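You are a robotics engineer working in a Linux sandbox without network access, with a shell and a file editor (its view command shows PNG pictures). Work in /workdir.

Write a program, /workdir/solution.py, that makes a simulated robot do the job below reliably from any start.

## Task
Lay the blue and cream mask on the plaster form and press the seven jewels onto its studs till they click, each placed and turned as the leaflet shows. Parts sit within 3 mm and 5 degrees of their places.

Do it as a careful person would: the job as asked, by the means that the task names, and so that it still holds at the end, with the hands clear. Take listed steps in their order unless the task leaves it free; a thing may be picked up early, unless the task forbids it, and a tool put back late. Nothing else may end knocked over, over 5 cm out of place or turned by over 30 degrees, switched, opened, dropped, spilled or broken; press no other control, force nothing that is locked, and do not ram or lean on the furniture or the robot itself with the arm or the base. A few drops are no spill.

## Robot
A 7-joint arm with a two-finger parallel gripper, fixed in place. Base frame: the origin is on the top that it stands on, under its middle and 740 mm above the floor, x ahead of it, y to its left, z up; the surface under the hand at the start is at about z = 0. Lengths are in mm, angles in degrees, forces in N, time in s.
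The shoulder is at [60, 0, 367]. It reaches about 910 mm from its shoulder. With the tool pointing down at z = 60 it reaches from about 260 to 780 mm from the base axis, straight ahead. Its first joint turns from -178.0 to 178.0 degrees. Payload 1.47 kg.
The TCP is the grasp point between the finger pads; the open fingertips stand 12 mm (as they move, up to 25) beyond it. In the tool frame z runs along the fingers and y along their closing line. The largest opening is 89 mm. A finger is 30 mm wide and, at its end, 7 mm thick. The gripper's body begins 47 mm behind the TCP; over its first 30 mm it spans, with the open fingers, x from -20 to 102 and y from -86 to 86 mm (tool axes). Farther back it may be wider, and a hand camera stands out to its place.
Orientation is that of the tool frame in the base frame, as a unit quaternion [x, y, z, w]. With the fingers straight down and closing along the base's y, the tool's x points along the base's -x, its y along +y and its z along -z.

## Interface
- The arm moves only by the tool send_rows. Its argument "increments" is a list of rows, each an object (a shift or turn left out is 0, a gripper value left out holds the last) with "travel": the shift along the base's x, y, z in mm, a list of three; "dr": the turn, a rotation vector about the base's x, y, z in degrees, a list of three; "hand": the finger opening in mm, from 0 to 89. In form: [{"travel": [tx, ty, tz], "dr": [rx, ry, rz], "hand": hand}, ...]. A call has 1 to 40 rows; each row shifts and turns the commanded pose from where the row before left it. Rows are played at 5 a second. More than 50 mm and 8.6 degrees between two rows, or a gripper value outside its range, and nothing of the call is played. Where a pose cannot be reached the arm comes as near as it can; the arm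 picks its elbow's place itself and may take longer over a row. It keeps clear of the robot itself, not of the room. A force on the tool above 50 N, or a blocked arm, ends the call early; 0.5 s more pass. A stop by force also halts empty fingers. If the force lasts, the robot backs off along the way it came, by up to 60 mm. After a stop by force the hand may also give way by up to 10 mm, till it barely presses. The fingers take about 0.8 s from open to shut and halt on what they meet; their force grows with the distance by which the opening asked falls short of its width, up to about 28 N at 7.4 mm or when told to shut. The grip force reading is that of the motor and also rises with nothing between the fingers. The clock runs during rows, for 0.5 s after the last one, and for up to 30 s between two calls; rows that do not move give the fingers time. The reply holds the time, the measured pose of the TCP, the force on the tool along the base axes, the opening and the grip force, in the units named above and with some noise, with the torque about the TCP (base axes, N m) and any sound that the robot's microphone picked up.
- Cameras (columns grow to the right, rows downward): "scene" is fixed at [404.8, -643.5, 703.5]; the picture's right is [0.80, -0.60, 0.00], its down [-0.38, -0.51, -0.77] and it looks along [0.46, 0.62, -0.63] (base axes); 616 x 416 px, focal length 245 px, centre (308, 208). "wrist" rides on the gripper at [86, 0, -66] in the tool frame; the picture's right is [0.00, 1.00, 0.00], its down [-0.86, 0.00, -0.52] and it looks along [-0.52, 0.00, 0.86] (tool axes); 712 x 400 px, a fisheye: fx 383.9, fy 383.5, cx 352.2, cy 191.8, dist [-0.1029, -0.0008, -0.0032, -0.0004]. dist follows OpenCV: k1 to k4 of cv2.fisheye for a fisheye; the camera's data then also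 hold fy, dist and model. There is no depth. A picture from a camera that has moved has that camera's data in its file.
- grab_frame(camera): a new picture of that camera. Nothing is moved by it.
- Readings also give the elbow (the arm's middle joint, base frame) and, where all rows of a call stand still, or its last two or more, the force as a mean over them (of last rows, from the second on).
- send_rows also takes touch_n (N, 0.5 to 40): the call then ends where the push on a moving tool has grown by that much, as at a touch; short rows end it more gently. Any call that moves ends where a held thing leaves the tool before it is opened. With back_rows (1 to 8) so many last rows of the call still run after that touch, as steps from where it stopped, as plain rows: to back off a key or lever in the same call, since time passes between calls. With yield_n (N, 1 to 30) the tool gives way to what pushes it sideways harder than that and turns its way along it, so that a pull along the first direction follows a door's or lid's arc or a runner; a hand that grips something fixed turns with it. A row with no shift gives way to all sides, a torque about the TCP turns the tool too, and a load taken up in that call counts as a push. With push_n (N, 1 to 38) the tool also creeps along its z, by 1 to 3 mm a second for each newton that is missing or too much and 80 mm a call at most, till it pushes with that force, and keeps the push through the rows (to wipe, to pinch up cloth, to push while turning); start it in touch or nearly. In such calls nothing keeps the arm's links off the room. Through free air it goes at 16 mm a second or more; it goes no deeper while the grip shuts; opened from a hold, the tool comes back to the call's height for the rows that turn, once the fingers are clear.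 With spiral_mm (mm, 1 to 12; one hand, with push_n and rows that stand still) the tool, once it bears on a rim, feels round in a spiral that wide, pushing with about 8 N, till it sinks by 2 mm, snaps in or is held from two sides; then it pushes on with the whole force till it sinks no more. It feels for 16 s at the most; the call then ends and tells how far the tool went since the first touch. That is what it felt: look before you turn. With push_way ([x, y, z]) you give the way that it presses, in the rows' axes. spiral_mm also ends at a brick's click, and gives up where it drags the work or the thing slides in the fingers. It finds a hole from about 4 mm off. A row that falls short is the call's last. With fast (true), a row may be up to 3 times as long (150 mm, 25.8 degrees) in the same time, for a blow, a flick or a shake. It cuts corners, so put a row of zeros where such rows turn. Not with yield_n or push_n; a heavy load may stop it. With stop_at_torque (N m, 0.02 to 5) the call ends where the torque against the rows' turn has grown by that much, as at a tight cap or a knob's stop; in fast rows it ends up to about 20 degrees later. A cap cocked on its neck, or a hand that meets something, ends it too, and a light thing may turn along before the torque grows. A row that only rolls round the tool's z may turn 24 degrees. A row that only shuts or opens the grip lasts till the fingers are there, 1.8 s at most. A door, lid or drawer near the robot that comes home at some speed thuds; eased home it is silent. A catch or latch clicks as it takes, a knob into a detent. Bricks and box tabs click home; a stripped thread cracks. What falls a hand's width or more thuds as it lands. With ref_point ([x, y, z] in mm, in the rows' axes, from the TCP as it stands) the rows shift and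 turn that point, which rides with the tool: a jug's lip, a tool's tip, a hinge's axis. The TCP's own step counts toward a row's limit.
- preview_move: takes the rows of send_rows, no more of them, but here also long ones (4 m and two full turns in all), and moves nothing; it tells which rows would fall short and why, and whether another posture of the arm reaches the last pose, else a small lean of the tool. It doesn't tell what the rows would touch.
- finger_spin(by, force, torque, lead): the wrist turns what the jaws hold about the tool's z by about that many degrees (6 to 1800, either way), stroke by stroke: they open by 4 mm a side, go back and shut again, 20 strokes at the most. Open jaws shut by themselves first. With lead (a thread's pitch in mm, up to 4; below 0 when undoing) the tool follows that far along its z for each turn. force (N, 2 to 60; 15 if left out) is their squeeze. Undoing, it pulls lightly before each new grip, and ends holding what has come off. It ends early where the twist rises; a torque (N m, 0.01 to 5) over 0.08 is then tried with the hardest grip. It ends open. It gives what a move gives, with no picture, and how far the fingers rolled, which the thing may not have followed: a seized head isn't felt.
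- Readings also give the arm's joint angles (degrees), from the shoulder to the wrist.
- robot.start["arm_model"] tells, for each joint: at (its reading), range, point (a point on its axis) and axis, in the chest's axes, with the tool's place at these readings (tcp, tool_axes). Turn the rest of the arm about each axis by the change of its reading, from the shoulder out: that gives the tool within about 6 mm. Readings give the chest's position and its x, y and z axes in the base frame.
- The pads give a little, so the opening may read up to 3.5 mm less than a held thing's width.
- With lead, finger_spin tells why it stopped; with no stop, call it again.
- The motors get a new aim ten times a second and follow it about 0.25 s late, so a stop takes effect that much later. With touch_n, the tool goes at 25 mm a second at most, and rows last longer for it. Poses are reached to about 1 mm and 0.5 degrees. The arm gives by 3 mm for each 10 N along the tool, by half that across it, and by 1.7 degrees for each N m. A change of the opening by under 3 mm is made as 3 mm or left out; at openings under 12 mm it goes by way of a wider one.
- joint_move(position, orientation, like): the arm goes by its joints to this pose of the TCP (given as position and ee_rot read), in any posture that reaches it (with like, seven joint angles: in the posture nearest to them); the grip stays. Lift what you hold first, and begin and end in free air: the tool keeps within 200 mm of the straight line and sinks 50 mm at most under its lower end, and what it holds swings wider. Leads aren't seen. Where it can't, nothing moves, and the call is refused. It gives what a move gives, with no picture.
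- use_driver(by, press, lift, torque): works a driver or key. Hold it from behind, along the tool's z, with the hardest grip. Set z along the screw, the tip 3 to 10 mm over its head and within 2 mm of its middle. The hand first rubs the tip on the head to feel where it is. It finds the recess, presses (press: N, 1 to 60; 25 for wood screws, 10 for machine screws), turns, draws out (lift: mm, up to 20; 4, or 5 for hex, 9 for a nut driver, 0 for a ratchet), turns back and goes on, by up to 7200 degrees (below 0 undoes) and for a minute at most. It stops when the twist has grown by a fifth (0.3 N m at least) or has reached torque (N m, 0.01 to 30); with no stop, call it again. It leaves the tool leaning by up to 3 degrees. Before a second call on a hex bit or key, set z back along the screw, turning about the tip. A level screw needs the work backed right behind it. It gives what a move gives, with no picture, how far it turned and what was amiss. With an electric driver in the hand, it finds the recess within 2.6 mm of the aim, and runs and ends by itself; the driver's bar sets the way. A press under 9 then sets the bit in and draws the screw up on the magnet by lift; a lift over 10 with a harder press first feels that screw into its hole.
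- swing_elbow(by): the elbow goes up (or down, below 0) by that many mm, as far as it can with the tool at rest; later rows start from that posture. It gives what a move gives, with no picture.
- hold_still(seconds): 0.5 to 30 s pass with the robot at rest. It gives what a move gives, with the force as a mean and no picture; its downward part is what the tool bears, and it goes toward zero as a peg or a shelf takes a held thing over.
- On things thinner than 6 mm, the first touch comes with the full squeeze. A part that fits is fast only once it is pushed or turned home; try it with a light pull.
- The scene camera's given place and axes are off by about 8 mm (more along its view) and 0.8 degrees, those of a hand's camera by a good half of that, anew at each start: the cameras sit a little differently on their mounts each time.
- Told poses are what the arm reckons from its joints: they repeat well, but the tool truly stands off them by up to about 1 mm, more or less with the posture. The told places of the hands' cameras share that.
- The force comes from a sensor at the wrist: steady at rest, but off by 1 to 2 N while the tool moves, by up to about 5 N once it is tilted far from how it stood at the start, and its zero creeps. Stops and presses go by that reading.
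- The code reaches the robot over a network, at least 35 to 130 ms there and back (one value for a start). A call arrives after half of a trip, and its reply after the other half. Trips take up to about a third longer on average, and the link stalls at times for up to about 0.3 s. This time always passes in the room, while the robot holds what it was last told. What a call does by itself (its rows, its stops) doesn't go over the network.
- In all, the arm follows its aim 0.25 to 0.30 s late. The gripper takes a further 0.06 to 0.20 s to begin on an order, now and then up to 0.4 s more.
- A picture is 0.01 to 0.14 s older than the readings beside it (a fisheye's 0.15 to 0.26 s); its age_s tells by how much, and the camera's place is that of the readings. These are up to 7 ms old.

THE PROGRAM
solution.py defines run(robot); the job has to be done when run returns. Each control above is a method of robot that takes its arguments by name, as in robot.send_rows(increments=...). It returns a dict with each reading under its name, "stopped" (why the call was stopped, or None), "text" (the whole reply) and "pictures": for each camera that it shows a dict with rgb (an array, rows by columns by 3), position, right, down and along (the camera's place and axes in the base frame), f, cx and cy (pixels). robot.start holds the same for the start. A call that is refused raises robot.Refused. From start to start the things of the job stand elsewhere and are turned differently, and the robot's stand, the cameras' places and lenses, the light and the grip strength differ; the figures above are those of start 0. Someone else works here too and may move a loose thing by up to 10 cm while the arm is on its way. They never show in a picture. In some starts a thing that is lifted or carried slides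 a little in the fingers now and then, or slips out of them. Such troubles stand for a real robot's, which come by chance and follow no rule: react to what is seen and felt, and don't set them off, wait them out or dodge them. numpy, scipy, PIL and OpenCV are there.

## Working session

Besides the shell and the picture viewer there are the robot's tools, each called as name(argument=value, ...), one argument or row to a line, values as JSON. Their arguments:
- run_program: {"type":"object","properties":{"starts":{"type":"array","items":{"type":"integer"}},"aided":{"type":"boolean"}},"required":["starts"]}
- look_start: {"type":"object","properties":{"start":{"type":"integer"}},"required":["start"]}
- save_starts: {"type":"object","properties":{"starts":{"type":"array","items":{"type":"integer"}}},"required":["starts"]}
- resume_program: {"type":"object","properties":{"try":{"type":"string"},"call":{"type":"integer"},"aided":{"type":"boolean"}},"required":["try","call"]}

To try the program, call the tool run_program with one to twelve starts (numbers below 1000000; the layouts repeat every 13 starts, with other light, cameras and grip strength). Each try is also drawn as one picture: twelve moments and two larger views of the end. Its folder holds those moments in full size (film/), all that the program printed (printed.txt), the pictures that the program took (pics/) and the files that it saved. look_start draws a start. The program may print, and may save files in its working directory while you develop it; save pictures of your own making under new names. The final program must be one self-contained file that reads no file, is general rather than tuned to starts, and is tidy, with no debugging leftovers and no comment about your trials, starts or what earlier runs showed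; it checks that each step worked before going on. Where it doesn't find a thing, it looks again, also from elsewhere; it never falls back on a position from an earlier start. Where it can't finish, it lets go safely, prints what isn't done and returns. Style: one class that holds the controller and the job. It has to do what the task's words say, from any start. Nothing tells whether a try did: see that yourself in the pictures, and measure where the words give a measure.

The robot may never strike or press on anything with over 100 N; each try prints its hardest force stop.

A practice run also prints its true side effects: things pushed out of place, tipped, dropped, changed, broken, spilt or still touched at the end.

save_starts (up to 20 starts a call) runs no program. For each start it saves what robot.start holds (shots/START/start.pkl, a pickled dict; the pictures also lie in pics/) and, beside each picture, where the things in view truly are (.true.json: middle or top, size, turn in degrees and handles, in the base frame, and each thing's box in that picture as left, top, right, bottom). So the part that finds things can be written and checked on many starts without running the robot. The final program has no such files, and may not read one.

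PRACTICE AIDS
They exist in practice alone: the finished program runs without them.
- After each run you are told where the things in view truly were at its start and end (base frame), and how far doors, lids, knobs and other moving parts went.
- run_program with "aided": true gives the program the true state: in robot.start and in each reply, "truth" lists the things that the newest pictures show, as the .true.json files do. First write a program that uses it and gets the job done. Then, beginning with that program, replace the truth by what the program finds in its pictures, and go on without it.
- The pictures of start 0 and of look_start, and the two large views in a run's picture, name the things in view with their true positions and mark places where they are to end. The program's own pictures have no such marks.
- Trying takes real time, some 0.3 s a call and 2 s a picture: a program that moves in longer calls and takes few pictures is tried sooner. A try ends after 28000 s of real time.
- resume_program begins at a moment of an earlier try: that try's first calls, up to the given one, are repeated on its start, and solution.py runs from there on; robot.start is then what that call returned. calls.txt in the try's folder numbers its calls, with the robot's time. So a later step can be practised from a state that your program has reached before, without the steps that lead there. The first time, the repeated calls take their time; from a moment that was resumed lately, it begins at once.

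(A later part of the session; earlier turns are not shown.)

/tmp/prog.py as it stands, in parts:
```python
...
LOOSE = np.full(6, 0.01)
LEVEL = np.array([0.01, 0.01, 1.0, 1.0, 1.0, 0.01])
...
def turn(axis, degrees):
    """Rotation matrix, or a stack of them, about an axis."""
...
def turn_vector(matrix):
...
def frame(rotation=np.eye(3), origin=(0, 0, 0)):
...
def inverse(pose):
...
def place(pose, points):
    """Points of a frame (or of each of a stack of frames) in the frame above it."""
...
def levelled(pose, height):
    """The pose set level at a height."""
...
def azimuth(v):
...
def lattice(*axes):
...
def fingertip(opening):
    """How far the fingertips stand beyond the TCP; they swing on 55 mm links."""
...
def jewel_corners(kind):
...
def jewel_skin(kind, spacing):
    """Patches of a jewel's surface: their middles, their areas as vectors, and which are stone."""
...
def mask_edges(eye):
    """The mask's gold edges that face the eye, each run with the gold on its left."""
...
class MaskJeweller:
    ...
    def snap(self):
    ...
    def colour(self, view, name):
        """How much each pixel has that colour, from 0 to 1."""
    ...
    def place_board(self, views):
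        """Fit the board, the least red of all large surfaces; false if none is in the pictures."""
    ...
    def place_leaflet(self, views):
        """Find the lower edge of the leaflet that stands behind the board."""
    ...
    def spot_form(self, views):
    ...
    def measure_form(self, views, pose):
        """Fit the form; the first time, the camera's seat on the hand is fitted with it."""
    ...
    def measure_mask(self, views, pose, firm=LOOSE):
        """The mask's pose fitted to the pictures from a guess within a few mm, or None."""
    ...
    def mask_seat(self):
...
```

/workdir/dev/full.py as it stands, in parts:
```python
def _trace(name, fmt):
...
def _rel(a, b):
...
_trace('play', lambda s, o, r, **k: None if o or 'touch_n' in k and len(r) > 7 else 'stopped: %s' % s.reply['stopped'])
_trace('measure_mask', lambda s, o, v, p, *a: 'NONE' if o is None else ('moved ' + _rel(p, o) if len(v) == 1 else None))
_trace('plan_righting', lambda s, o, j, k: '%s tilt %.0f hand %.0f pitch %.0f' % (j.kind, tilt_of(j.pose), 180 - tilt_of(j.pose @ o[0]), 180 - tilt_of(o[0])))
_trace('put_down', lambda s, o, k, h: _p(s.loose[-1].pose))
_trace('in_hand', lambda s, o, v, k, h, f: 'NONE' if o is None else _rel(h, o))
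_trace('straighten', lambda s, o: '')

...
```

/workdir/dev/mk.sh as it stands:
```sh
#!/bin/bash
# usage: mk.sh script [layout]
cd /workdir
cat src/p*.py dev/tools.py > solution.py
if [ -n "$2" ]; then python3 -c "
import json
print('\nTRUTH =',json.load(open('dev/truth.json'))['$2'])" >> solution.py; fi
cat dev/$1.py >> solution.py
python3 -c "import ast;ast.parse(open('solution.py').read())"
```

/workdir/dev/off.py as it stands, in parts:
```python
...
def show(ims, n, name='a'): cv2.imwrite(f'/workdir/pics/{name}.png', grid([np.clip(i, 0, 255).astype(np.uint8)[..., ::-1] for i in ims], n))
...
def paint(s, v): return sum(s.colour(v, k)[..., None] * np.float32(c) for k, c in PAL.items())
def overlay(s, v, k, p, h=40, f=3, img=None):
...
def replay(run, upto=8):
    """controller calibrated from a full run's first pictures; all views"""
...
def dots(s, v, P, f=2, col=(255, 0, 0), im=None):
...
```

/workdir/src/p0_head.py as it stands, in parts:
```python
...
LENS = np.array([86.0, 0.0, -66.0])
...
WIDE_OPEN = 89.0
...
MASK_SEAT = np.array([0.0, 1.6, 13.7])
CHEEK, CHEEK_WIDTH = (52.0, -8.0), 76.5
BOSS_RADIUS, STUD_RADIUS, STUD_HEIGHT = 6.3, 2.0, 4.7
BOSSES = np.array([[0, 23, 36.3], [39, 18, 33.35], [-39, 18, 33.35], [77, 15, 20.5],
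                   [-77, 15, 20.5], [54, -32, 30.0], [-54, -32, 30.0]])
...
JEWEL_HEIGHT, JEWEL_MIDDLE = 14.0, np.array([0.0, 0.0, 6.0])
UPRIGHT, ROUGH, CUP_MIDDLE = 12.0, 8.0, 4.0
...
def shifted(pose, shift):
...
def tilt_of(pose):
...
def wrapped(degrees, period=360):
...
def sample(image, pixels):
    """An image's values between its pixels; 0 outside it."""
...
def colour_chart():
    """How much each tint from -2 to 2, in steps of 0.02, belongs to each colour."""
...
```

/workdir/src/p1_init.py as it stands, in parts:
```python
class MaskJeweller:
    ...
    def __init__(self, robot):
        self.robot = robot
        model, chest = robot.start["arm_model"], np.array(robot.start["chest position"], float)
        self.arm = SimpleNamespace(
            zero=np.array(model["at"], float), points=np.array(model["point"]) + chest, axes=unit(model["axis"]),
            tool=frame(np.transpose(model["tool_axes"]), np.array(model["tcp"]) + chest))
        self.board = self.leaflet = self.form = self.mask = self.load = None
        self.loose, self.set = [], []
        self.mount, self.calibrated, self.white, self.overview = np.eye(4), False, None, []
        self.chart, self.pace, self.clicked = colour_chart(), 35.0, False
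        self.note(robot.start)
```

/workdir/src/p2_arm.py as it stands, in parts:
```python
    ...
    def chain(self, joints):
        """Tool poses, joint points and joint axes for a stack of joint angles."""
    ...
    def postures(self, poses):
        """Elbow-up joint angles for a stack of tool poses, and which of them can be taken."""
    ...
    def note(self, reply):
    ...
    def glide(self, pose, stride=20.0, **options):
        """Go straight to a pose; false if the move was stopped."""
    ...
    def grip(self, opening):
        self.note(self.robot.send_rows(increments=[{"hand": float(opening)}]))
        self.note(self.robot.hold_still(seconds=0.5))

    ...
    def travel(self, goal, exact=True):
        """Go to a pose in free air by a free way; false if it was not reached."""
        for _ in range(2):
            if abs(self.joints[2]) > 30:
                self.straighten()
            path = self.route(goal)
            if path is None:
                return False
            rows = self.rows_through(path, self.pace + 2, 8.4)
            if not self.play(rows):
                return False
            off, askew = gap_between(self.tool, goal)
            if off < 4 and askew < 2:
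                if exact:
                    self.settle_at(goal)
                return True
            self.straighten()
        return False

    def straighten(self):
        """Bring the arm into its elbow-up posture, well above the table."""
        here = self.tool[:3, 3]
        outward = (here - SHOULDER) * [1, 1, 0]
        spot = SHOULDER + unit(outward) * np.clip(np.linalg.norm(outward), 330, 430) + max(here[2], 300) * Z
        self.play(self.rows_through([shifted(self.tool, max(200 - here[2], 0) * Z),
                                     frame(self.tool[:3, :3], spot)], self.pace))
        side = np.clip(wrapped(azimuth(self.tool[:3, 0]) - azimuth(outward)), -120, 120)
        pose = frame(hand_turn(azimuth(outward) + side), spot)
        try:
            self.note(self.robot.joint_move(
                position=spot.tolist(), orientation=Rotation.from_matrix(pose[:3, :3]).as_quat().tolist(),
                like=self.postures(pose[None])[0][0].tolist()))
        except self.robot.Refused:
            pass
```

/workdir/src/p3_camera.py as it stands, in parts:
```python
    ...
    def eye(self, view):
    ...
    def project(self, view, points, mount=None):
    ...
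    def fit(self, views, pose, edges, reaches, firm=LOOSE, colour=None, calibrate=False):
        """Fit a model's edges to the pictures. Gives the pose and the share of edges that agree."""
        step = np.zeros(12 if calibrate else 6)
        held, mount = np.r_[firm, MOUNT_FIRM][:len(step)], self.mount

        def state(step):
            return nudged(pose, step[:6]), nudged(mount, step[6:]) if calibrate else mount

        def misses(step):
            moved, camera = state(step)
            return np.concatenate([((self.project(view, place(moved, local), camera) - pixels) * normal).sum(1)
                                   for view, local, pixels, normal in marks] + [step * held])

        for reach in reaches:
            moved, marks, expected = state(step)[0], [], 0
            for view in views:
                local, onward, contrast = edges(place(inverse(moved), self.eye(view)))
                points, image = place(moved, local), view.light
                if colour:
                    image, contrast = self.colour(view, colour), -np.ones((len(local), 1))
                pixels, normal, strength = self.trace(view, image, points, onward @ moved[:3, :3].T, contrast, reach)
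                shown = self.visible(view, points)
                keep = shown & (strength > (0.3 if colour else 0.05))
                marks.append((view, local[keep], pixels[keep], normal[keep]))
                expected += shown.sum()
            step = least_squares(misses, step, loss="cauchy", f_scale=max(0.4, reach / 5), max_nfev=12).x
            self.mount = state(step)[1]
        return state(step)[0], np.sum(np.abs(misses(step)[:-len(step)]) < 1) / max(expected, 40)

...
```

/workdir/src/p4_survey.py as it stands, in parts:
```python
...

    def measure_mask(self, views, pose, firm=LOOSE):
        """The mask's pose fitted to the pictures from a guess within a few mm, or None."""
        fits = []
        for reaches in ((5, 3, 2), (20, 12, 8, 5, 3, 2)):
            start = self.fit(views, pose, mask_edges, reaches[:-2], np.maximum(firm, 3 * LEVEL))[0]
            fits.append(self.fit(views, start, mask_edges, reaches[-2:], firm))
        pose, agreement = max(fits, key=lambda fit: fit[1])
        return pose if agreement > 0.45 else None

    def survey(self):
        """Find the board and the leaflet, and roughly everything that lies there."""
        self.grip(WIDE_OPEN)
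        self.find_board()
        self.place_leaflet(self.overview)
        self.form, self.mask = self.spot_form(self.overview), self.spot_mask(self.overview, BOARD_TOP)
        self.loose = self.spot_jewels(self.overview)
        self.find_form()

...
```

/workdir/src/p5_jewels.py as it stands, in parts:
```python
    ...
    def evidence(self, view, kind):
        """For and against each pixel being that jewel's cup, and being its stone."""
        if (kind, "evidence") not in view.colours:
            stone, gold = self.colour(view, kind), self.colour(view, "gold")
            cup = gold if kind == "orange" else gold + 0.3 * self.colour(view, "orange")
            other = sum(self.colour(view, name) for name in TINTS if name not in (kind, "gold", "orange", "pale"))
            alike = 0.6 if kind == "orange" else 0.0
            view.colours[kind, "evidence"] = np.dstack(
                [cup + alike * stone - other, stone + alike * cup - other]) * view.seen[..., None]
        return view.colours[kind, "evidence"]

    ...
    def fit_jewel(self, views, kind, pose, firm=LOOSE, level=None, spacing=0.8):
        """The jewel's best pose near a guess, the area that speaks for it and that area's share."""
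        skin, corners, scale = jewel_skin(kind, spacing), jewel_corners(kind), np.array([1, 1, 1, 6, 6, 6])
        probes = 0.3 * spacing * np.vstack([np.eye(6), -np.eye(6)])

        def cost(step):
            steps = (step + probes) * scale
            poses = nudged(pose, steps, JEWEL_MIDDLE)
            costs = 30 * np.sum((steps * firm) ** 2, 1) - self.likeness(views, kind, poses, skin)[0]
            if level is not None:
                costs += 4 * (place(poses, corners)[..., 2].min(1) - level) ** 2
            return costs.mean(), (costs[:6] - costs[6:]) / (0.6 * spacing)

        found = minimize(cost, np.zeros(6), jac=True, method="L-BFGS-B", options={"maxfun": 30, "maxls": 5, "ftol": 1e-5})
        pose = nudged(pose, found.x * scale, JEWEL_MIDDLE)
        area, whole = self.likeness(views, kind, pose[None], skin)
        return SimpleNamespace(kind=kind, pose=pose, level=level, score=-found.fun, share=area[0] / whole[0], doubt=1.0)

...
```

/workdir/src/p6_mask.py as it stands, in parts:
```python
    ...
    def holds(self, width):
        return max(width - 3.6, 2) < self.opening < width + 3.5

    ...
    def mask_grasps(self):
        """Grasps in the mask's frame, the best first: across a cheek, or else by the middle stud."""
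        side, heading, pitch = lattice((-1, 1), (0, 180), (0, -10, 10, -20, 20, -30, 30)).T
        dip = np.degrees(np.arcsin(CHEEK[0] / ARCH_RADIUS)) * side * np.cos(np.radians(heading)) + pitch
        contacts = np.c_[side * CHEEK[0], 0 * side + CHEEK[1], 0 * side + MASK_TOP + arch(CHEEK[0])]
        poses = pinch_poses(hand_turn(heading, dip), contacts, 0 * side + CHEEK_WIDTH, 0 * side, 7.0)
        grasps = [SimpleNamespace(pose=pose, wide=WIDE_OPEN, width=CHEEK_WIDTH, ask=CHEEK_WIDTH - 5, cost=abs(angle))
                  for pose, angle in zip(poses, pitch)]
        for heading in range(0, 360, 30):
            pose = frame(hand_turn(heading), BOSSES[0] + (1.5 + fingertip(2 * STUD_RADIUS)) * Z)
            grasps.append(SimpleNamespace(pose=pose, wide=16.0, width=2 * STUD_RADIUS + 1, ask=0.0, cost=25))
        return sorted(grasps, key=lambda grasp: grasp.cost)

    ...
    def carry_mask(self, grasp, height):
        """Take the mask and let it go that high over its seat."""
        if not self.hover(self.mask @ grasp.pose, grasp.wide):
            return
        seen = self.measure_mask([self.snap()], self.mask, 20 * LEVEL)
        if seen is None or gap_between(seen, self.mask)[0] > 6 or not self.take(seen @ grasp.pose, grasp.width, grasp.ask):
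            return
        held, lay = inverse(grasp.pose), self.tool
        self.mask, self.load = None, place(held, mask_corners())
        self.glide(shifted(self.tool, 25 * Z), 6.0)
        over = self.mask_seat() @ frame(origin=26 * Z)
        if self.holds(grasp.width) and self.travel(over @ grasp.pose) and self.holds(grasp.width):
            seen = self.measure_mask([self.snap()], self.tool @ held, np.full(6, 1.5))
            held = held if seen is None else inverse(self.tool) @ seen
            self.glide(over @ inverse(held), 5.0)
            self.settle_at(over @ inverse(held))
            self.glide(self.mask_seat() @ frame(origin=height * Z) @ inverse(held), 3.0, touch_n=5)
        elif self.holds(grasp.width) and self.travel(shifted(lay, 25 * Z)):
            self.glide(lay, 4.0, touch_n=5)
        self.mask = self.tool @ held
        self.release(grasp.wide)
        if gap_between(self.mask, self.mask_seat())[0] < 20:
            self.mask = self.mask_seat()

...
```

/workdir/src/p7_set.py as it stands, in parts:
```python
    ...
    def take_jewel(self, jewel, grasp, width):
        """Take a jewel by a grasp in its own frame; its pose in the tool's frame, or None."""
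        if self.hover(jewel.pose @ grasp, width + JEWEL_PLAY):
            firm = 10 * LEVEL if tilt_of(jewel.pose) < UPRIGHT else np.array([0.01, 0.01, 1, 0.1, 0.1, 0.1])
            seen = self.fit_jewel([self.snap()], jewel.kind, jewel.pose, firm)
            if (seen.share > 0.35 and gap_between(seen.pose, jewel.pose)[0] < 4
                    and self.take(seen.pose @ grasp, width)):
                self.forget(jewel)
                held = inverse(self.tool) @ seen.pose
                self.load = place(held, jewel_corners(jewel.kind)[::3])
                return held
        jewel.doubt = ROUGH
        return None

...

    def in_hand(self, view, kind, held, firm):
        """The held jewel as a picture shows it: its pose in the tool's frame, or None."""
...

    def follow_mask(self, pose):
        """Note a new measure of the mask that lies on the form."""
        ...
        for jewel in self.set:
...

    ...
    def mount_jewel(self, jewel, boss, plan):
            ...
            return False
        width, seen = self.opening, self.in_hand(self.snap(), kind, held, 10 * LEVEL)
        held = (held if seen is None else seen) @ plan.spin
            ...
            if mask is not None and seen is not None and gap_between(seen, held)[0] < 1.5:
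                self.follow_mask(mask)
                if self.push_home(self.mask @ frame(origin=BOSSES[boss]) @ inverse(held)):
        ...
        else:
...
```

View /workdir/pics/a.png

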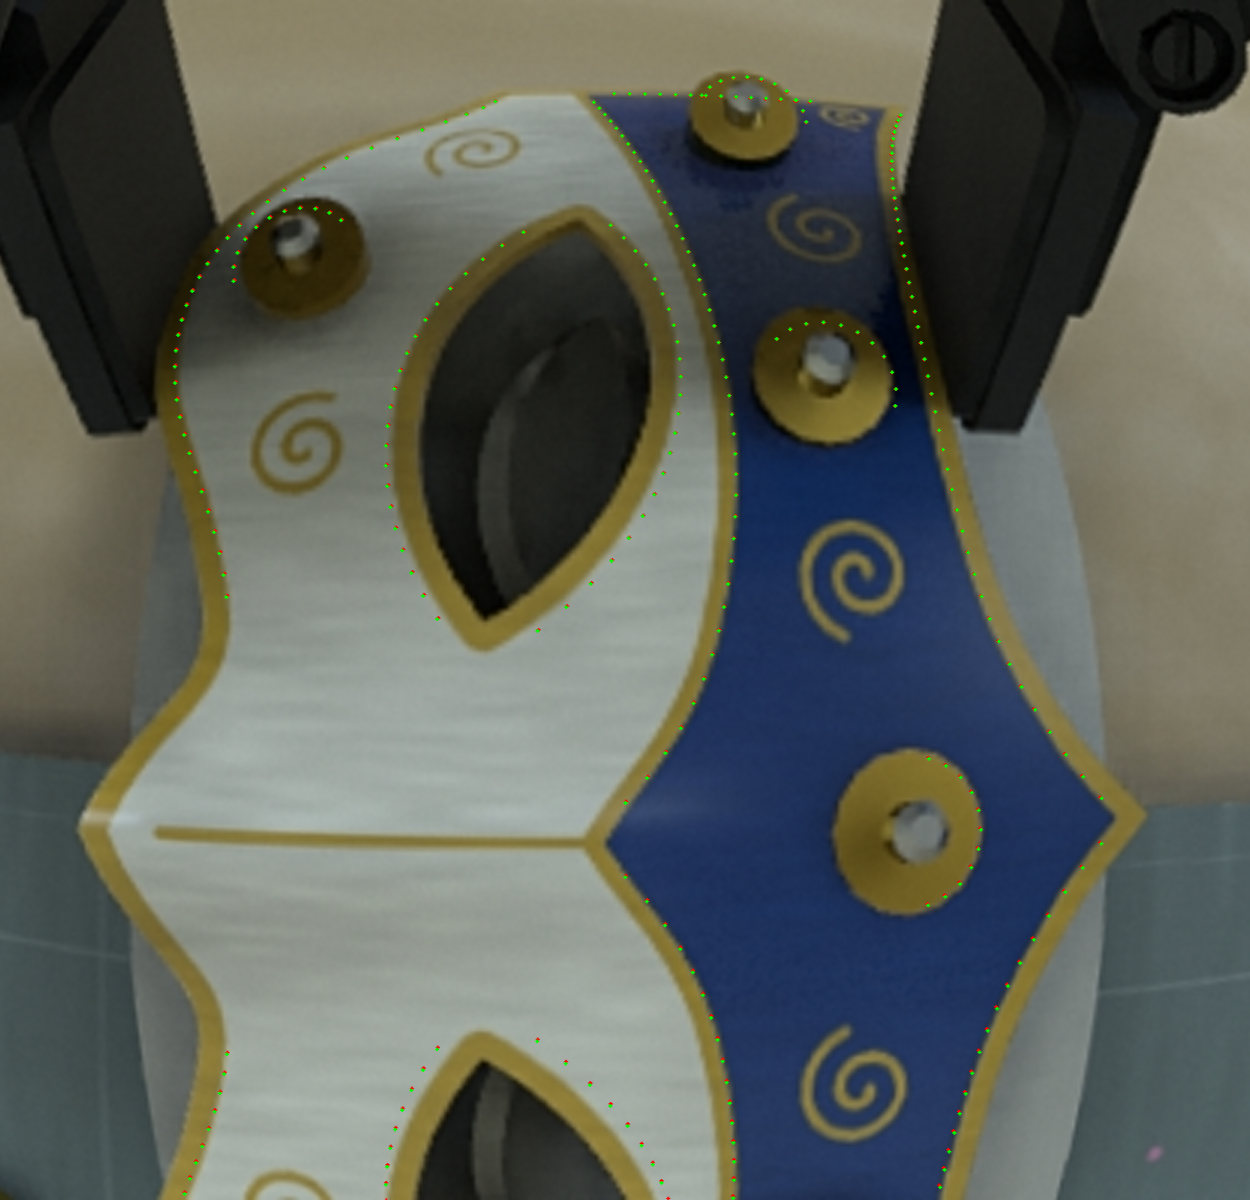

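```bash
cd /workdir && python3 - <<'E'
p='src/p3_camera.py'; t=open(p).read()
t=t.replace('''            return np.concatenate([((self.project(view, place(moved, local), camera) - pixels) * normal).sum(1)
                                   for view, local, pixels, normal in marks] + [step * held])
''','''            return np.concatenate([((self.project(view, place(moved, local), camera) - pixels) * normal).sum(1)
                                   for view, local, pixels, normal in marks])

        def softened(step, scale):
            miss = misses(step)
            return np.r_[np.sign(miss) * scale * np.sqrt(np.log1p((miss / scale) ** 2)), step * held]
''')
t=t.replace('''least_squares(misses, step, loss="cauchy", f_scale=max(0.4, reach / 5), max_nfev=12).x''','''least_squares(softened, step, args=(max(0.5, reach / 4),), max_nfev=12).x''')
t=t.replace("np.abs(misses(step)[:-len(step)]) < 1","np.abs(misses(step)) < 1")
open(p,'w').write(t)
E
cat > /tmp/a.py <<'E'
from dev.off import *
s,get,L=replay('017_start3')
V=[get(i) for i in range(8)]; s.place_board(V[:4]); s.place_leaflet(V[1:4]); print(s.measure_form(V[4:8],s.spot_form(V[1:4])), s.form[:3,3], s.mount[:3,3],turn_vector(s.mount[:3,:3]))
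v=get(33); P=s.mask_seat()@frame(origin=26*Z)
for firm in (LOOSE,np.full(6,1.5),20*LEVEL):
    R,a=s.fit([v],P,mask_edges,(12,8,5,3,2,2),firm); print((inverse(P)@R)[:3,3], turn_vector((inverse(P)@R)[:3,:3]),a)
pts=mask_edges(place(inverse(P),s.eye(v)))[0]
im=dots(s,v,place(R,pts),3); im=dots(s,v,place(P,pts),3,(0,255,0),im)
show([im[::-1,::-1][:,500:1750]],1)
E
dev/py /tmp/a.py; cat dev/m2.py | head -80
```

```text
True [ 595.07 -157.85    9.76] [-4.01 -0.05  5.05] [-0.32  0.37 -0.3 ]
[ 0.39 -1.18 -5.87] [0.41 2.55 0.07] 0.5217391304347826
[ 0.75 -1.45 -4.06] [ 0.49  1.4  -0.09] 0.4979919678714859
[ 2.55 -1.94 -0.02] [0.01 0.   0.01] 0.3474576271186441
from dev.v import *
from scipy.interpolate import CubicSpline
L=load('005_start11'); m=np.load('dev/m11.npy')
M=[Cam(l['pic']).set(m) for l in L if l['name']=='mask']
for c in M: c.lin=(c.rgb.astype(np.float32)/255)**2.2
# curve: xs, ys, side(+1: gold lies at +y), channel
C=[([2,8,15,24,40,60,76,90],[41.5,35.5,31.5,29.3,28.6,29.2,31.7,37.3],1,'blue'),
   ([3,10,20,32,50,70,90],[0.8,5.8,9,10,8.7,4,-2],-1,'blue'),
   ([20,30,40,52,64,75,84,90],[-34.3,-38.3,-42.7,-44.5,-41.8,-33,-21.5,-15.5],-1,'cream'),
   ([17,24,33,43,53,61],[-8,-1.5,3.2,5,3.3,-1],-1,'cream'),
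   ([18,26,35,45,53,61],[-15,-19.3,-20.8,-19,-14.8,-7.5],1,'cream')]
B0=np.array([[0,23,38],[39,18.5,34],[77,15.5,20],[54,-32,29.]])
n0=[len(c[0]) for c in C]
x=np.r_[117.7,356.3,9.7,0,0,-13.9, 35.5,150,92.3,6.5, B0.ravel(), np.concatenate([c[1] for c in C]), np.zeros(3*len(M))]
def model(x):
    h,Rr,xe,rb=x[6:10]; B=x[10:22].reshape(4,3); k=22; P=[];T=[];K=[]
    for (xs,_,side,kind) in C:
        sp=CubicSpline(xs,x[k:k+len(xs)]); k+=len(xs); u=np.arange(xs[0],xs[-1]+.1,2.)
        P.append(np.c_[u,sp(u),h+arch(u,Rr)]); T.append(np.c_[u*0+1,sp(u,1),-u/np.sqrt(150**2-u*u)]*side); K+=[kind]*len(u)
    u=np.arange(0,27,2.); P.append(np.c_[u*0+xe,u,u*0+h+arch(xe,Rr)]); T.append(np.c_[u*0,u*0-1,u*0]); K+=['blue']*len(u)
    a=np.radians(np.arange(0,360,15)+7.5)
    for i,b in enumerate(B):
        P.append(b*[i>0,1,1]+rb*np.c_[np.cos(a),np.sin(a),0*a]); T.append(np.c_[-np.sin(a),np.cos(a),0*a]); K+=['bblue' if i<3 else 'bcream']*len(a)
    P=np.vstack(P);T=np.vstack(T)
    return np.vstack([P,P*[-1,1,1]]),np.vstack([T,T*[1,-1,-1]]),np.array(K+K)
def world(x):
    P,T,K=model(x); R,t=pose(x[:6]); return P@R.T+t,T@R.T,K
for r in (7,5,4,3,2,2):
    P,T,K=world(x); obs=[]; D=x[-3*len(M):].reshape(-1,3)
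    for c,d in zip(M,D):
        u,n=normals(c,P+d,T); out=np.cross(T,[0,0,1])
        # n points to the gold side
        s=np.sign(((c.proj(P+d-out*.1)-u)*n).sum(1)); n=n*s[:,None]
        blue=np.char.endswith(K,'blue'); boss=np.char.startswith(K,'bb')|np.char.startswith(K,'bc')
        w=np.where(blue[:,None],[1,0,-.5],[0.2,0,-1])
        f,g=search(c,u,n,r,lambda i,o:((o-i)*w[:,None]).sum(-1),c.lin)
        k=fingers_free(u)&(g>.04)&(~boss|(((P-c.c)*out).sum(1)>0))
        N=np.c_[(P-P.mean(0))[:,:2]*0,0*g]; 
        obs.append((k,f[k],n[k]))
    def res(x):
        P,_,_=world(x); D=x[-3*len(M):].reshape(-1,3)
        return np.r_[np.concatenate([((c.proj(P[k]+d)-f)*n).sum(1) for c,d,(k,f,n) in zip(M,D,obs)]),(x[2]-9.7)*100,x[3:5]*100,x[10]*10,(x[1]-356.3+(x[0]-117.7)*.25)*100,D.ravel()*.7]
    o=least_squares(res,x,loss='cauchy',f_scale=max(.4,r/5),max_nfev=15); x=o.x
    print(r,len(o.fun),np.median(abs(o.fun)).round(3),x[:22].round(2))
k=22
for c in C: print(c[0],list(map(float,x[k:k+len(c[0])].round(2)))); k+=len(c[0])
print(x[k:].reshape(-1,3).round(2).T)
np.save('dev/mask11b.npy',x)
# stud tops
R,t=pose(x[:6]); B=x[10:22].reshape(4,3); ims=[]
for i in (3,4,5,10):
    c=M[i]; d=x[k:].reshape(-1,3)[i]
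    for b in B:
        b=R@b+t+d; v=b-c.c; e=np.cross(v,[0,0,1]); e/=np.linalg.norm(e)
        X,Z=np.meshgrid(np.arange(-11,11,.05),np.arange(10,-10,-.05)); I=c.sample(c.proj(b+X[...,None]*e+Z[...,None]*np.array([0,0,1])),c.rgb)[...,::-1].copy()
        for z in (0,5): cv2.line(I,(0,200-20*z),(440,200-20*z),(0,0,255))
        for z in (-2,2): cv2.line(I,(220+20*z,0),(220+20*z,400),(0,255,0))
        ims.append(cv2.resize(I,None,fx=.7,fy=.7))
cv2.imwrite('pics/a.png',grid(ims,4))
```

View /workdir/pics/a.png

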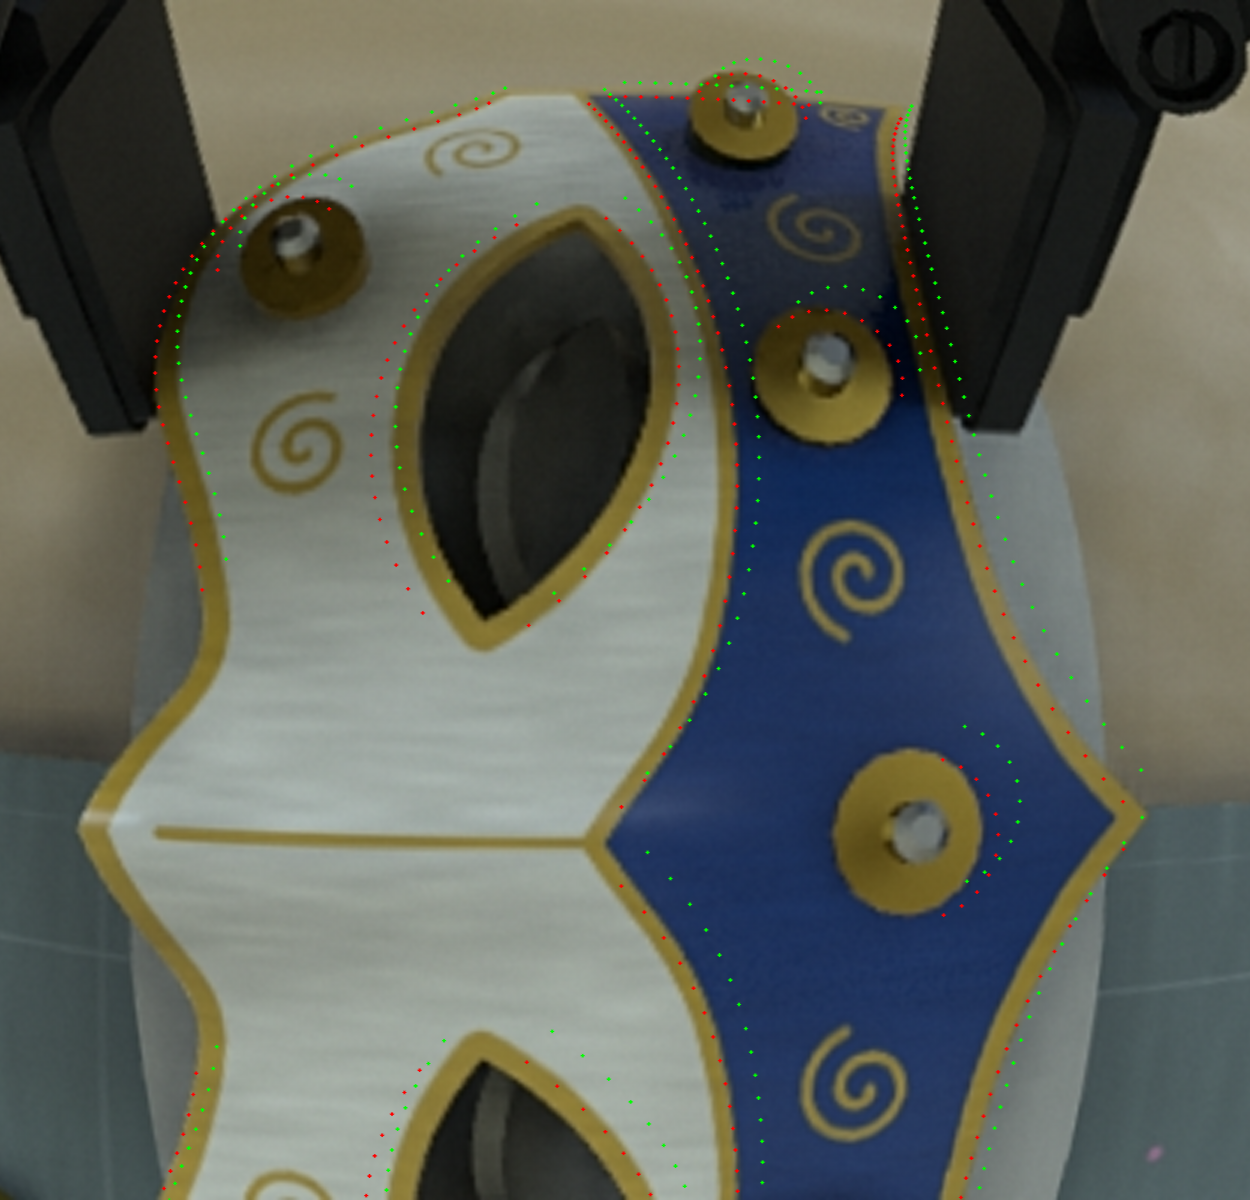

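```bash
cd /workdir && cat > /tmp/a.py <<'E'
from dev.off import *
s,get,L=replay('017_start3')
V=[get(i) for i in range(8)]; s.place_board(V[:4]); s.place_leaflet(V[1:4]); s.measure_form(V[4:8],s.spot_form(V[1:4]))
ims=[]
for i in (33,32,49):
    v=get(i); w=s.opening; print(w, L[i]['pic'].get('age_s'))
    P=place(v.tool,lattice((-15,15),(-w/2-7,-w/2,w/2,w/2+7),(fingertip(w),)))
    im=dots(s,v,P,3); m=s.mount; s.mount=np.eye(4); im=dots(s,v,P,3,(0,255,0),im); s.mount=m
    ims.append(im[::-1,::-1][200:560,400:1800])
show(ims,1)
# mask in its three views, with mount free
M=[get(i) for i in (29,30,31)]
p=s.measure_mask(M,frame(turn(Z,-23),[820,-333,9])); print(p[:3,3])
m=s.mount
p2,a=s.fit(M,p,mask_edges,(3,2,2),LOOSE,None,True); print(p2[:3,3],a,s.mount[:3,3])
s.mount=m
p2,a=s.fit(M+[get(32)],p,mask_edges,(3,2,2),LOOSE,None,True); print(p2[:3,3],a,s.mount[:3,3])
E
dev/py /tmp/a.py
```

```text
75.5 0.168
88.7 0.18
16.7 0.191
[ 819.02 -332.75    8.75]
[ 819.05 -333.01    8.37] 0.9662921348314607 [-2.15  0.81  5.75]
[ 819.06 -332.89    8.44] 0.9697964543663822 [-2.41  0.4   5.64]
```

View /workdir/pics/a.png

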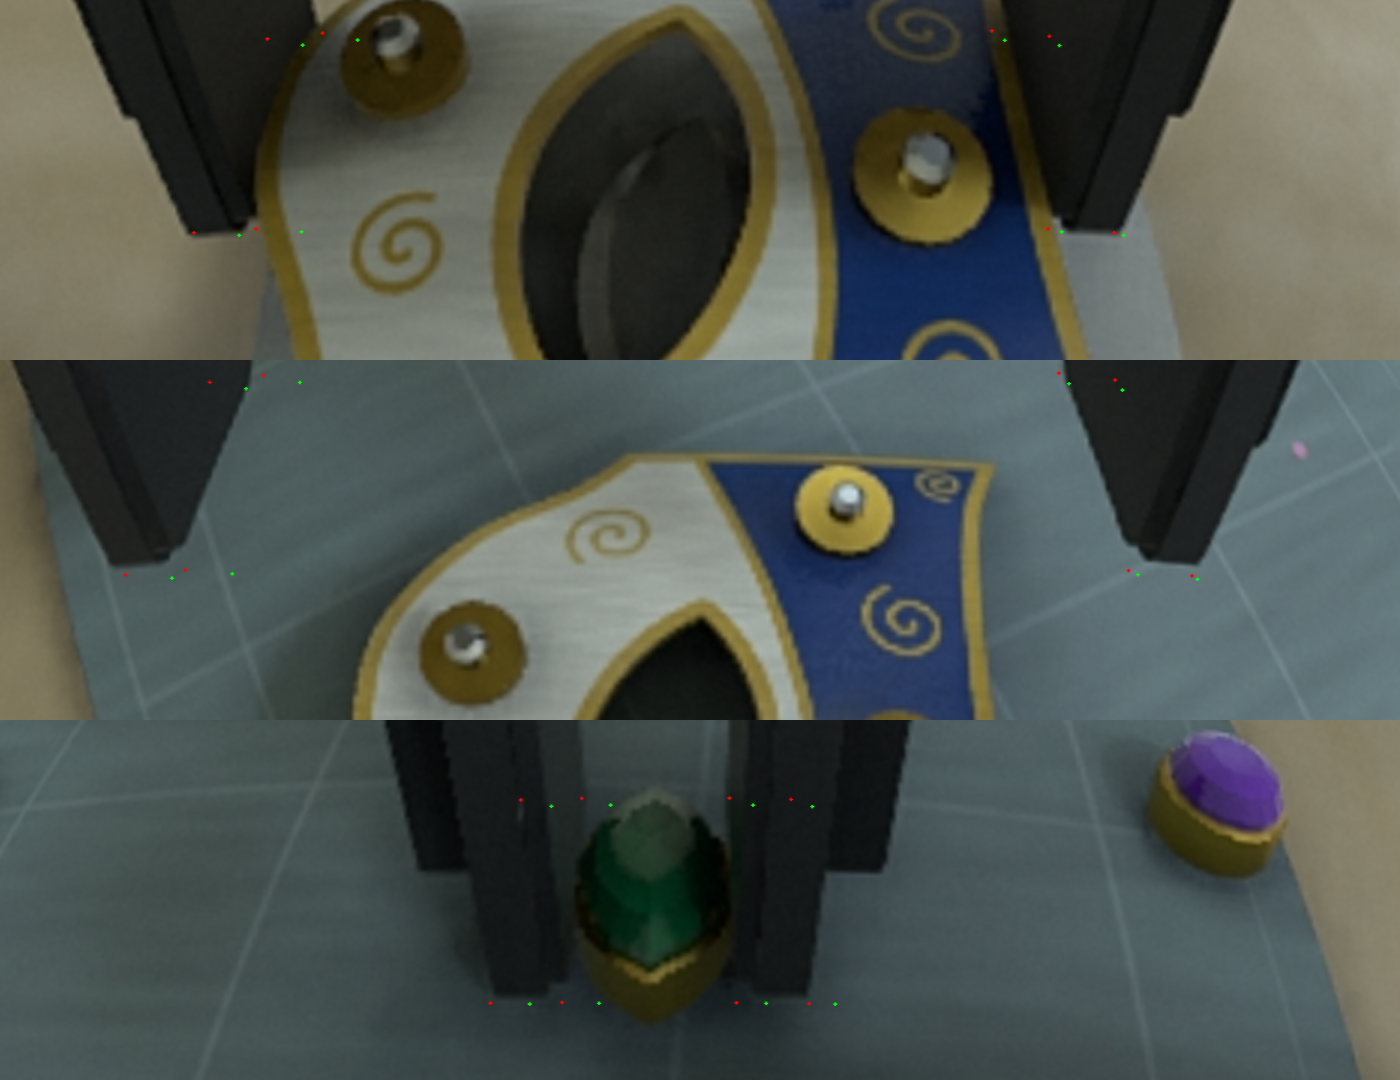

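```bash
cd /workdir && cat > /tmp/a.py <<'E'
from dev.off import *
s,get,L=replay('017_start3')
V=[get(i) for i in range(8)]; s.place_board(V[:4]); s.place_leaflet(V[1:4]); s.measure_form(V[4:8],s.spot_form(V[1:4]))
v=get(33); P=s.mask_seat()@frame(origin=26*Z)
for q in (1,.98,.96,.95,.94,.92):
    def edges(eye):
        p,o,c=mask_edges(eye); return p*[1,q,1],o,c
    R,a=s.fit([v],P,edges,(12,8,5,3,2,2),LOOSE); print(q,(inverse(P)@R)[:3,3], turn_vector((inverse(P)@R)[:3,:3]),a)
for i in (39,44,50):
    v=get(i)
    for firm in (LOOSE,20*LEVEL):
        R,a=s.fit([v],s.mask_seat(),mask_edges,(12,8,5,3,2,2),firm); P=s.mask_seat(); print(i,(inverse(P)@R)[:3,3], turn_vector((inverse(P)@R)[:3,:3]),a)
E
dev/py /tmp/a.py
```

```text
1 [ 0.39 -1.18 -5.87] [0.41 2.55 0.07] 0.5217391304347826
0.98 [ 0.82 -1.32 -4.12] [0.17 1.68 0.11] 0.6889763779527559
0.96 [ 1.42 -1.59 -2.37] [-0.22  0.98  0.14] 0.8406374501992032
0.95 [ 1.65 -1.58 -1.59] [-0.15  0.63  0.15] 0.857707509881423
0.94 [ 1.98 -1.53 -0.65] [0.01 0.26 0.13] 0.8690476190476191
0.92 [ 2.47 -1.68  0.95] [-0.3  -0.49  0.07] 0.6573705179282868
39 [-0.55  1.14 -0.13] [ 0.09 -0.09 -0.03] 0.8213058419243986
39 [-0.56  1.17 -0.01] [ 0.01 -0.02 -0.08] 0.8178694158075601
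44 [ 0.5   0.8  -0.22] [-0.28  0.16 -0.1 ] 0.7929515418502202
44 [ 0.78  1.   -0.01] [ 0.    0.01 -0.15] 0.8546255506607929
50 [ 0.74  0.43 -0.12] [-0.42  0.13 -0.05] 0.7882882882882883
50 [ 0.9   0.66 -0.01] [-0.01  0.   -0.12] 0.8153153153153153
```

```bash
cd /workdir
python3 - <<'E'
p='src/p5_jewels.py'; t=open(p).read()
t=t.replace('''skin, corners, scale = jewel_skin(kind, spacing), jewel_corners(kind), np.array([1, 1, 1, 6, 6, 6])
''','''skin, corners = jewel_skin(kind, spacing), jewel_corners(kind)
        scale = 1 / np.hypot(np.repeat([1, 1 / 6], 3), firm)
''')
t=t.replace('''            alike = 0.6''','''            other = other * ~ndimage.binary_fill_holes(stone + gold + self.colour(view, "orange") > 0.5) ** 1
            alike = 0.6''') if 0 else t
t=t.replace('''            alike = 0.6 if kind == "orange" else 0.0
''','''            other[ndimage.binary_fill_holes(stone > 0.5) & (stone < 0.5)] = 0
            alike = 0.6 if kind == "orange" else 0.0
''')
open(p,'w').write(t)
E
cat > /tmp/a.py <<'E'
from dev.off import *
s,get,L=replay('017_start3')
V=[get(i) for i in range(8)]; s.place_board(V[:4]); s.place_leaflet(V[1:4]); s.measure_form(V[4:8],s.spot_form(V[1:4]))
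ims=[]
for i in (43,49,55,61,83,93):
    out=''
    v=get(i-1); h=frame(np.diag([1.,-1,-1]),[0,0,4.2+25]); g=get(i)
    f=s.fit_jewel([v],'green',levelled(g.tool@h,9),10*LEVEL); d=inverse(g.tool@h)@f.pose
    out+='pre %s %.1f %.2f | '%(d[:3,3],azimuth(d[:3,0]),f.share)
    for k in (0,1):
        v=get(i+k); f=s.fit_jewel([v],'green',v.tool@h,10*LEVEL); d=inverse(v.tool@h)@f.pose
        out+='%s %.1f %.2f | '%(d[:3,3],azimuth(d[:3,0]),f.share)
        if i<60: ims+=[overlay(s,v,'green',f.pose,50,3)[::-1,::-1],overlay(s,v,'green',f.pose,50,3,paint(s,v)*v.seen[...,None])[::-1,::-1]]
    print(out,[t['yaw']-round(azimuth(g.tool[:3,0]),1) for t in g.truth if 'green' in t['name'] and np.linalg.norm(t['centre']-g.tool[:3,3])<30])
show(ims,4)
E
dev/py /tmp/a.py
```

```text
pre [0.88 0.53 0.2 ] 0.2 0.65 | [1.21 0.1  0.  ] 0.4 0.47 | [ 1.8   0.14 -0.01] -0.2 0.31 |  [np.float64(176.8)]
pre [ 0.32 -0.46 -0.6 ] 1.0 0.68 | [1.29 0.33 0.  ] -0.1 0.54 | [ 4.1   0.2  -0.01] -0.1 0.31 |  [np.float64(-1.5)]
pre [ 0.02 -0.07 -0.5 ] -0.8 0.53 | [ 0.31 -0.64  0.  ] 0.6 0.34 | [ 2.63 -0.64 -0.  ] 0.1 0.28 |  [np.float64(178.5)]
pre [-0.25  0.23 -0.5 ] 0.1 0.53 | [ 0.82 -0.19 -0.  ] 0.8 0.36 | [ 3.23 -0.04 -0.  ] 0.3 0.30 |  [np.float64(-1.8999999999999986)]
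pre [0.1  0.23 0.5 ] 0.5 0.52 | [-0.08 -0.49 -0.  ] 1.0 0.46 | [ 2.72 -0.25 -0.01] 0.5 0.32 |  [np.float64(-2.0)]
pre [-1.18  0.09  0.59] 0.3 0.52 | [-1.44 -0.24 -0.  ] 0.3 0.45 | [1.45 0.15 0.01] 0.7 0.29 |  [np.float64(-2.200000000000003)]
```

View /workdir/pics/a.png

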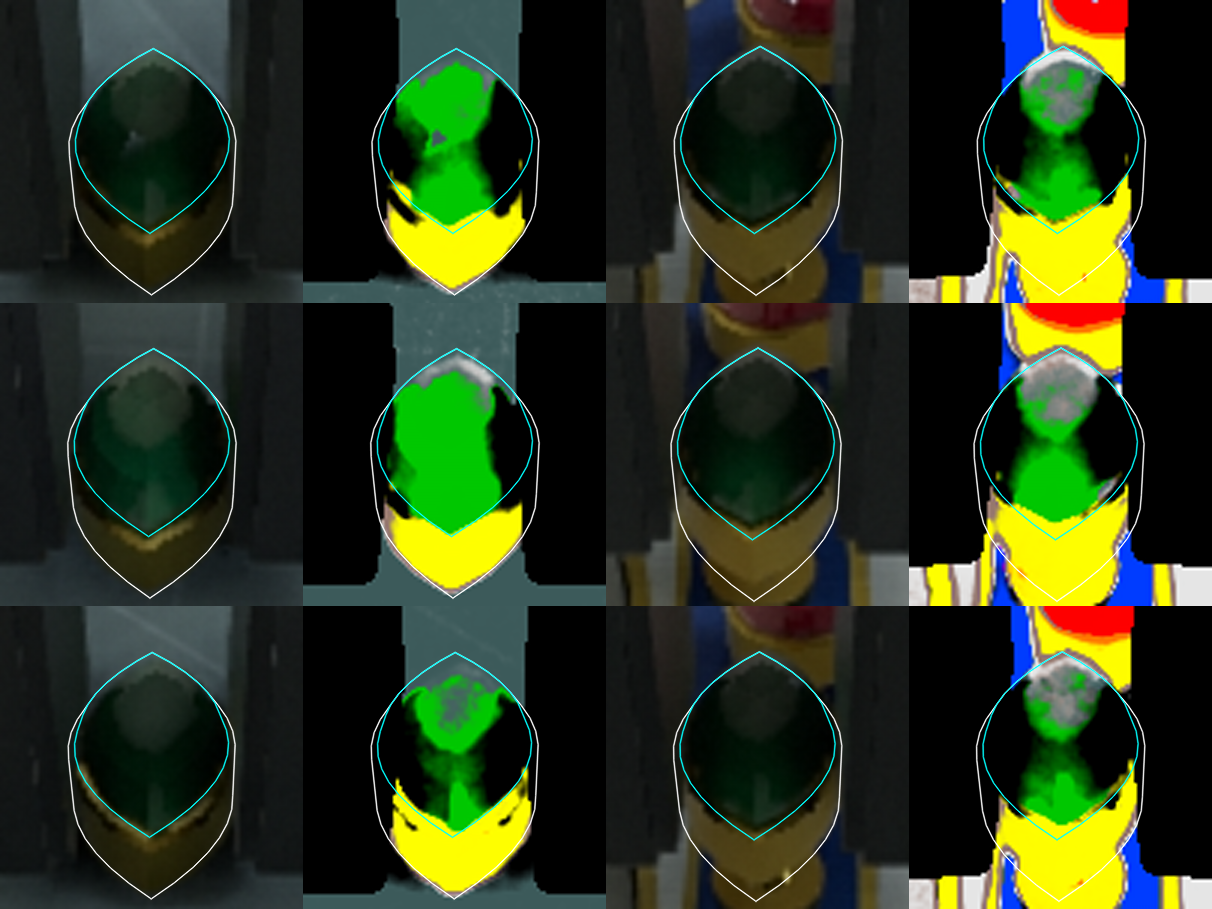

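```bash
cd /workdir && python3 - <<'E'
p='src/p7_set.py'; t=open(p).read()
a=t.index('    def in_hand('); b=t.index('    def follow_mask')
t=t[:a]+'''    def slide(self, first, second, kind, held):
        """How far, in mm across the line of sight, the held jewel has moved between two pictures."""
        inside = np.zeros(first.seen.shape, np.float32)
        corners = self.project(first, place(first.tool @ held, jewel_corners(kind)))
        cv2.fillConvexPoly(inside, cv2.convexHull(corners.astype(np.int32)), 1)
        pixels = np.argwhere(cv2.erode(inside, np.ones((5, 5))) * first.seen > 0)[:, ::-1]
        shifts = lattice(np.arange(-8, 9), np.arange(-20, 21))
        before, after = (self.colour(view, kind) - self.colour(view, "gold") for view in (first, second))
        unlike = ((sample(after, pixels + shifts[:, None]) - sample(before, pixels)) ** 2).mean(1)
        span = np.linalg.norm(place(held, JEWEL_MIDDLE) - LENS)
        self.match = shifts[np.argmin(unlike)], unlike.min(), unlike[len(shifts) // 2]
        return np.linalg.norm(shifts[np.argmin(unlike)]) * span / first.focus[0]

'''+t[b:]
a=t.index('        width, seen = self.opening, self.in_hand'); b=t.index('                self.follow_mask(mask)')
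t=t[:a]+'''        width, first, held = self.opening, self.snap(), held @ plan.spin
        self.glide(shifted(self.tool, 25 * Z), 6.0)
        over = frame(origin=BOSSES[boss] + 14 * Z)
        if self.holds(width) and self.travel(self.mask @ over @ inverse(held)) and self.holds(width):
            view = self.snap()
            mask = self.measure_mask([view], self.mask, 20 * LEVEL)
            if mask is not None and self.slide(first, view, kind, held) < 1.2:
'''+t[b:]
t=t.replace('''            firm = 10 * LEVEL if tilt_of(jewel.pose) < UPRIGHT else np.array([0.01, 0.01, 1, 0.1, 0.1, 0.1])
''','''            firm = np.array([0.01, 0.01, 10, 10, 10, 0.1] if tilt_of(jewel.pose) < UPRIGHT else [0.01, 0.01, 10, 0.2, 0.2, 0.2])
''').replace("seen.share > 0.35 and","seen.share > 0.15 and")
t=t.replace('''                held = inverse(self.tool) @ seen.pose
''','''                held = inverse(self.tool) @ seen.pose
                held[1, 3] = inverse(grasp)[1, 3]
''')
open(p,'w').write(t)

p='src/p6_mask.py'; t=open(p).read()
t=t.replace("return max(width - 3.6, 2) < self.opening < width + 3.5","return max(width - 3.6, self.asked + 1) < self.opening < width + 3.5")
t=t.replace("ask=CHEEK_WIDTH - 5","ask=CHEEK_WIDTH - 4")
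t=t.replace('''            seen = self.measure_mask([self.snap()], self.tool @ held, np.full(6, 1.5))
''','''            squeeze = min(self.opening / CHEEK_FREE, 1) if grasp.ask else 1
            seen = self.measure_mask([self.snap()], self.tool @ held, np.full(6, 0.5), squeeze)
''')
open(p,'w').write(t)
p='src/p4_survey.py'; t=open(p).read()
a=t.index('    def measure_mask('); b=t.index('    def survey(')
t=t[:a]+'''    def measure_mask(self, views, pose, firm=LOOSE, squeeze=1.0):
        """The mask's pose fitted to the pictures from a guess within a few mm, or None."""
        def edges(eye):
            points, onward, contrast = mask_edges(eye)
            return points + (squeeze - 1) * (points[:, 1:2] - CHEEK[1]) * Y, onward, contrast

        fits = []
        for reaches in ((5,), (20, 12, 8, 5)):
            start = self.fit(views, pose, edges, reaches, np.maximum(firm, 2 * LEVEL))[0]
            fits.append(self.fit(views, start, edges, (3, 2), firm))
        pose, agreement = max(fits, key=lambda fit: fit[1])
        self.agreement = agreement
        return pose if agreement > 0.45 else None

'''+t[b:]
open(p,'w').write(t)
p='src/p0_head.py'; t=open(p).read()
t=t.replace("CHEEK, CHEEK_WIDTH = (52.0, -8.0), 76.5","CHEEK, CHEEK_WIDTH, CHEEK_FREE = (52.0, -7.0), 77.5, 80.3")
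open(p,'w').write(t)
p='src/p2_arm.py'; t=open(p).read()
t=t.replace('''        self.note(self.robot.send_rows(increments=[{"hand": float(opening)}]))
''','''        self.asked = float(opening)
        self.note(self.robot.send_rows(increments=[{"hand": self.asked}]))
''')
t=t.replace('''            if abs(self.joints[2]) > 30:
                self.straighten()
''','''            if self.elbow_astray() > 130:
                self.straighten()
''')
t=t.replace('''    def straighten(self):''','''    def elbow_astray(self):
        """How far the elbow stands from where the elbow-up posture would have it."""
        elbows = self.chain(np.array([self.joints, self.postures(self.tool[None])[0][0]]))[1][:, 3]
        return np.linalg.norm(elbows[0] - elbows[1])

    def straighten(self):''')
open(p,'w').write(t)
p='src/p1_init.py'; t=open(p).read()
t=t.replace("self.chart, self.pace, self.clicked = colour_chart(), 35.0, False","self.chart, self.pace, self.clicked, self.asked = colour_chart(), 35.0, False, WIDE_OPEN")
open(p,'w').write(t)
p='dev/full.py'; t=open(p).read()
t=t.replace("""_trace('in_hand', lambda s, o, v, k, h, f: 'NONE' if o is None else _rel(h, o))
_trace('straighten', lambda s, o: '')""","""def _held(view_index, s, kind):
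    l = s.log[view_index]
    T = [t for t in l['truth'] if kind in t['name'] and np.linalg.norm(t['centre'] - l['tool'][:3, 3]) < 90]
    T = sorted(T, key=lambda t: np.linalg.norm(t['centre'] - l['tool'][:3, 3]))[:1]
    return ['%s y%.0f t%d' % (place(inverse(l['tool']), t['centre']).round(1), wrapped(t['yaw'] - azimuth(l['tool'][:3, 0])), t['tilt']) for t in T]
_trace('slide', lambda s, o, a, b, k, h: '%.1f %s %.2f %.2f' % (o, *s.match) + ' %s %s' % (_held(-2, s, k), _held(-1, s, k)))
_trace('straighten', lambda s, o: '')
_trace('elbow_astray', lambda s, o: '%.0f %s' % (o, s.joints.round()) if o > 100 else None)""")
t=t.replace("('moved ' + _rel(p, o) if","('moved ' + _rel(p, o) + ' %.2f' % s.agreement if")
open(p,'w').write(t)
E
dev/mk.sh full
```

```text
(no output)
```

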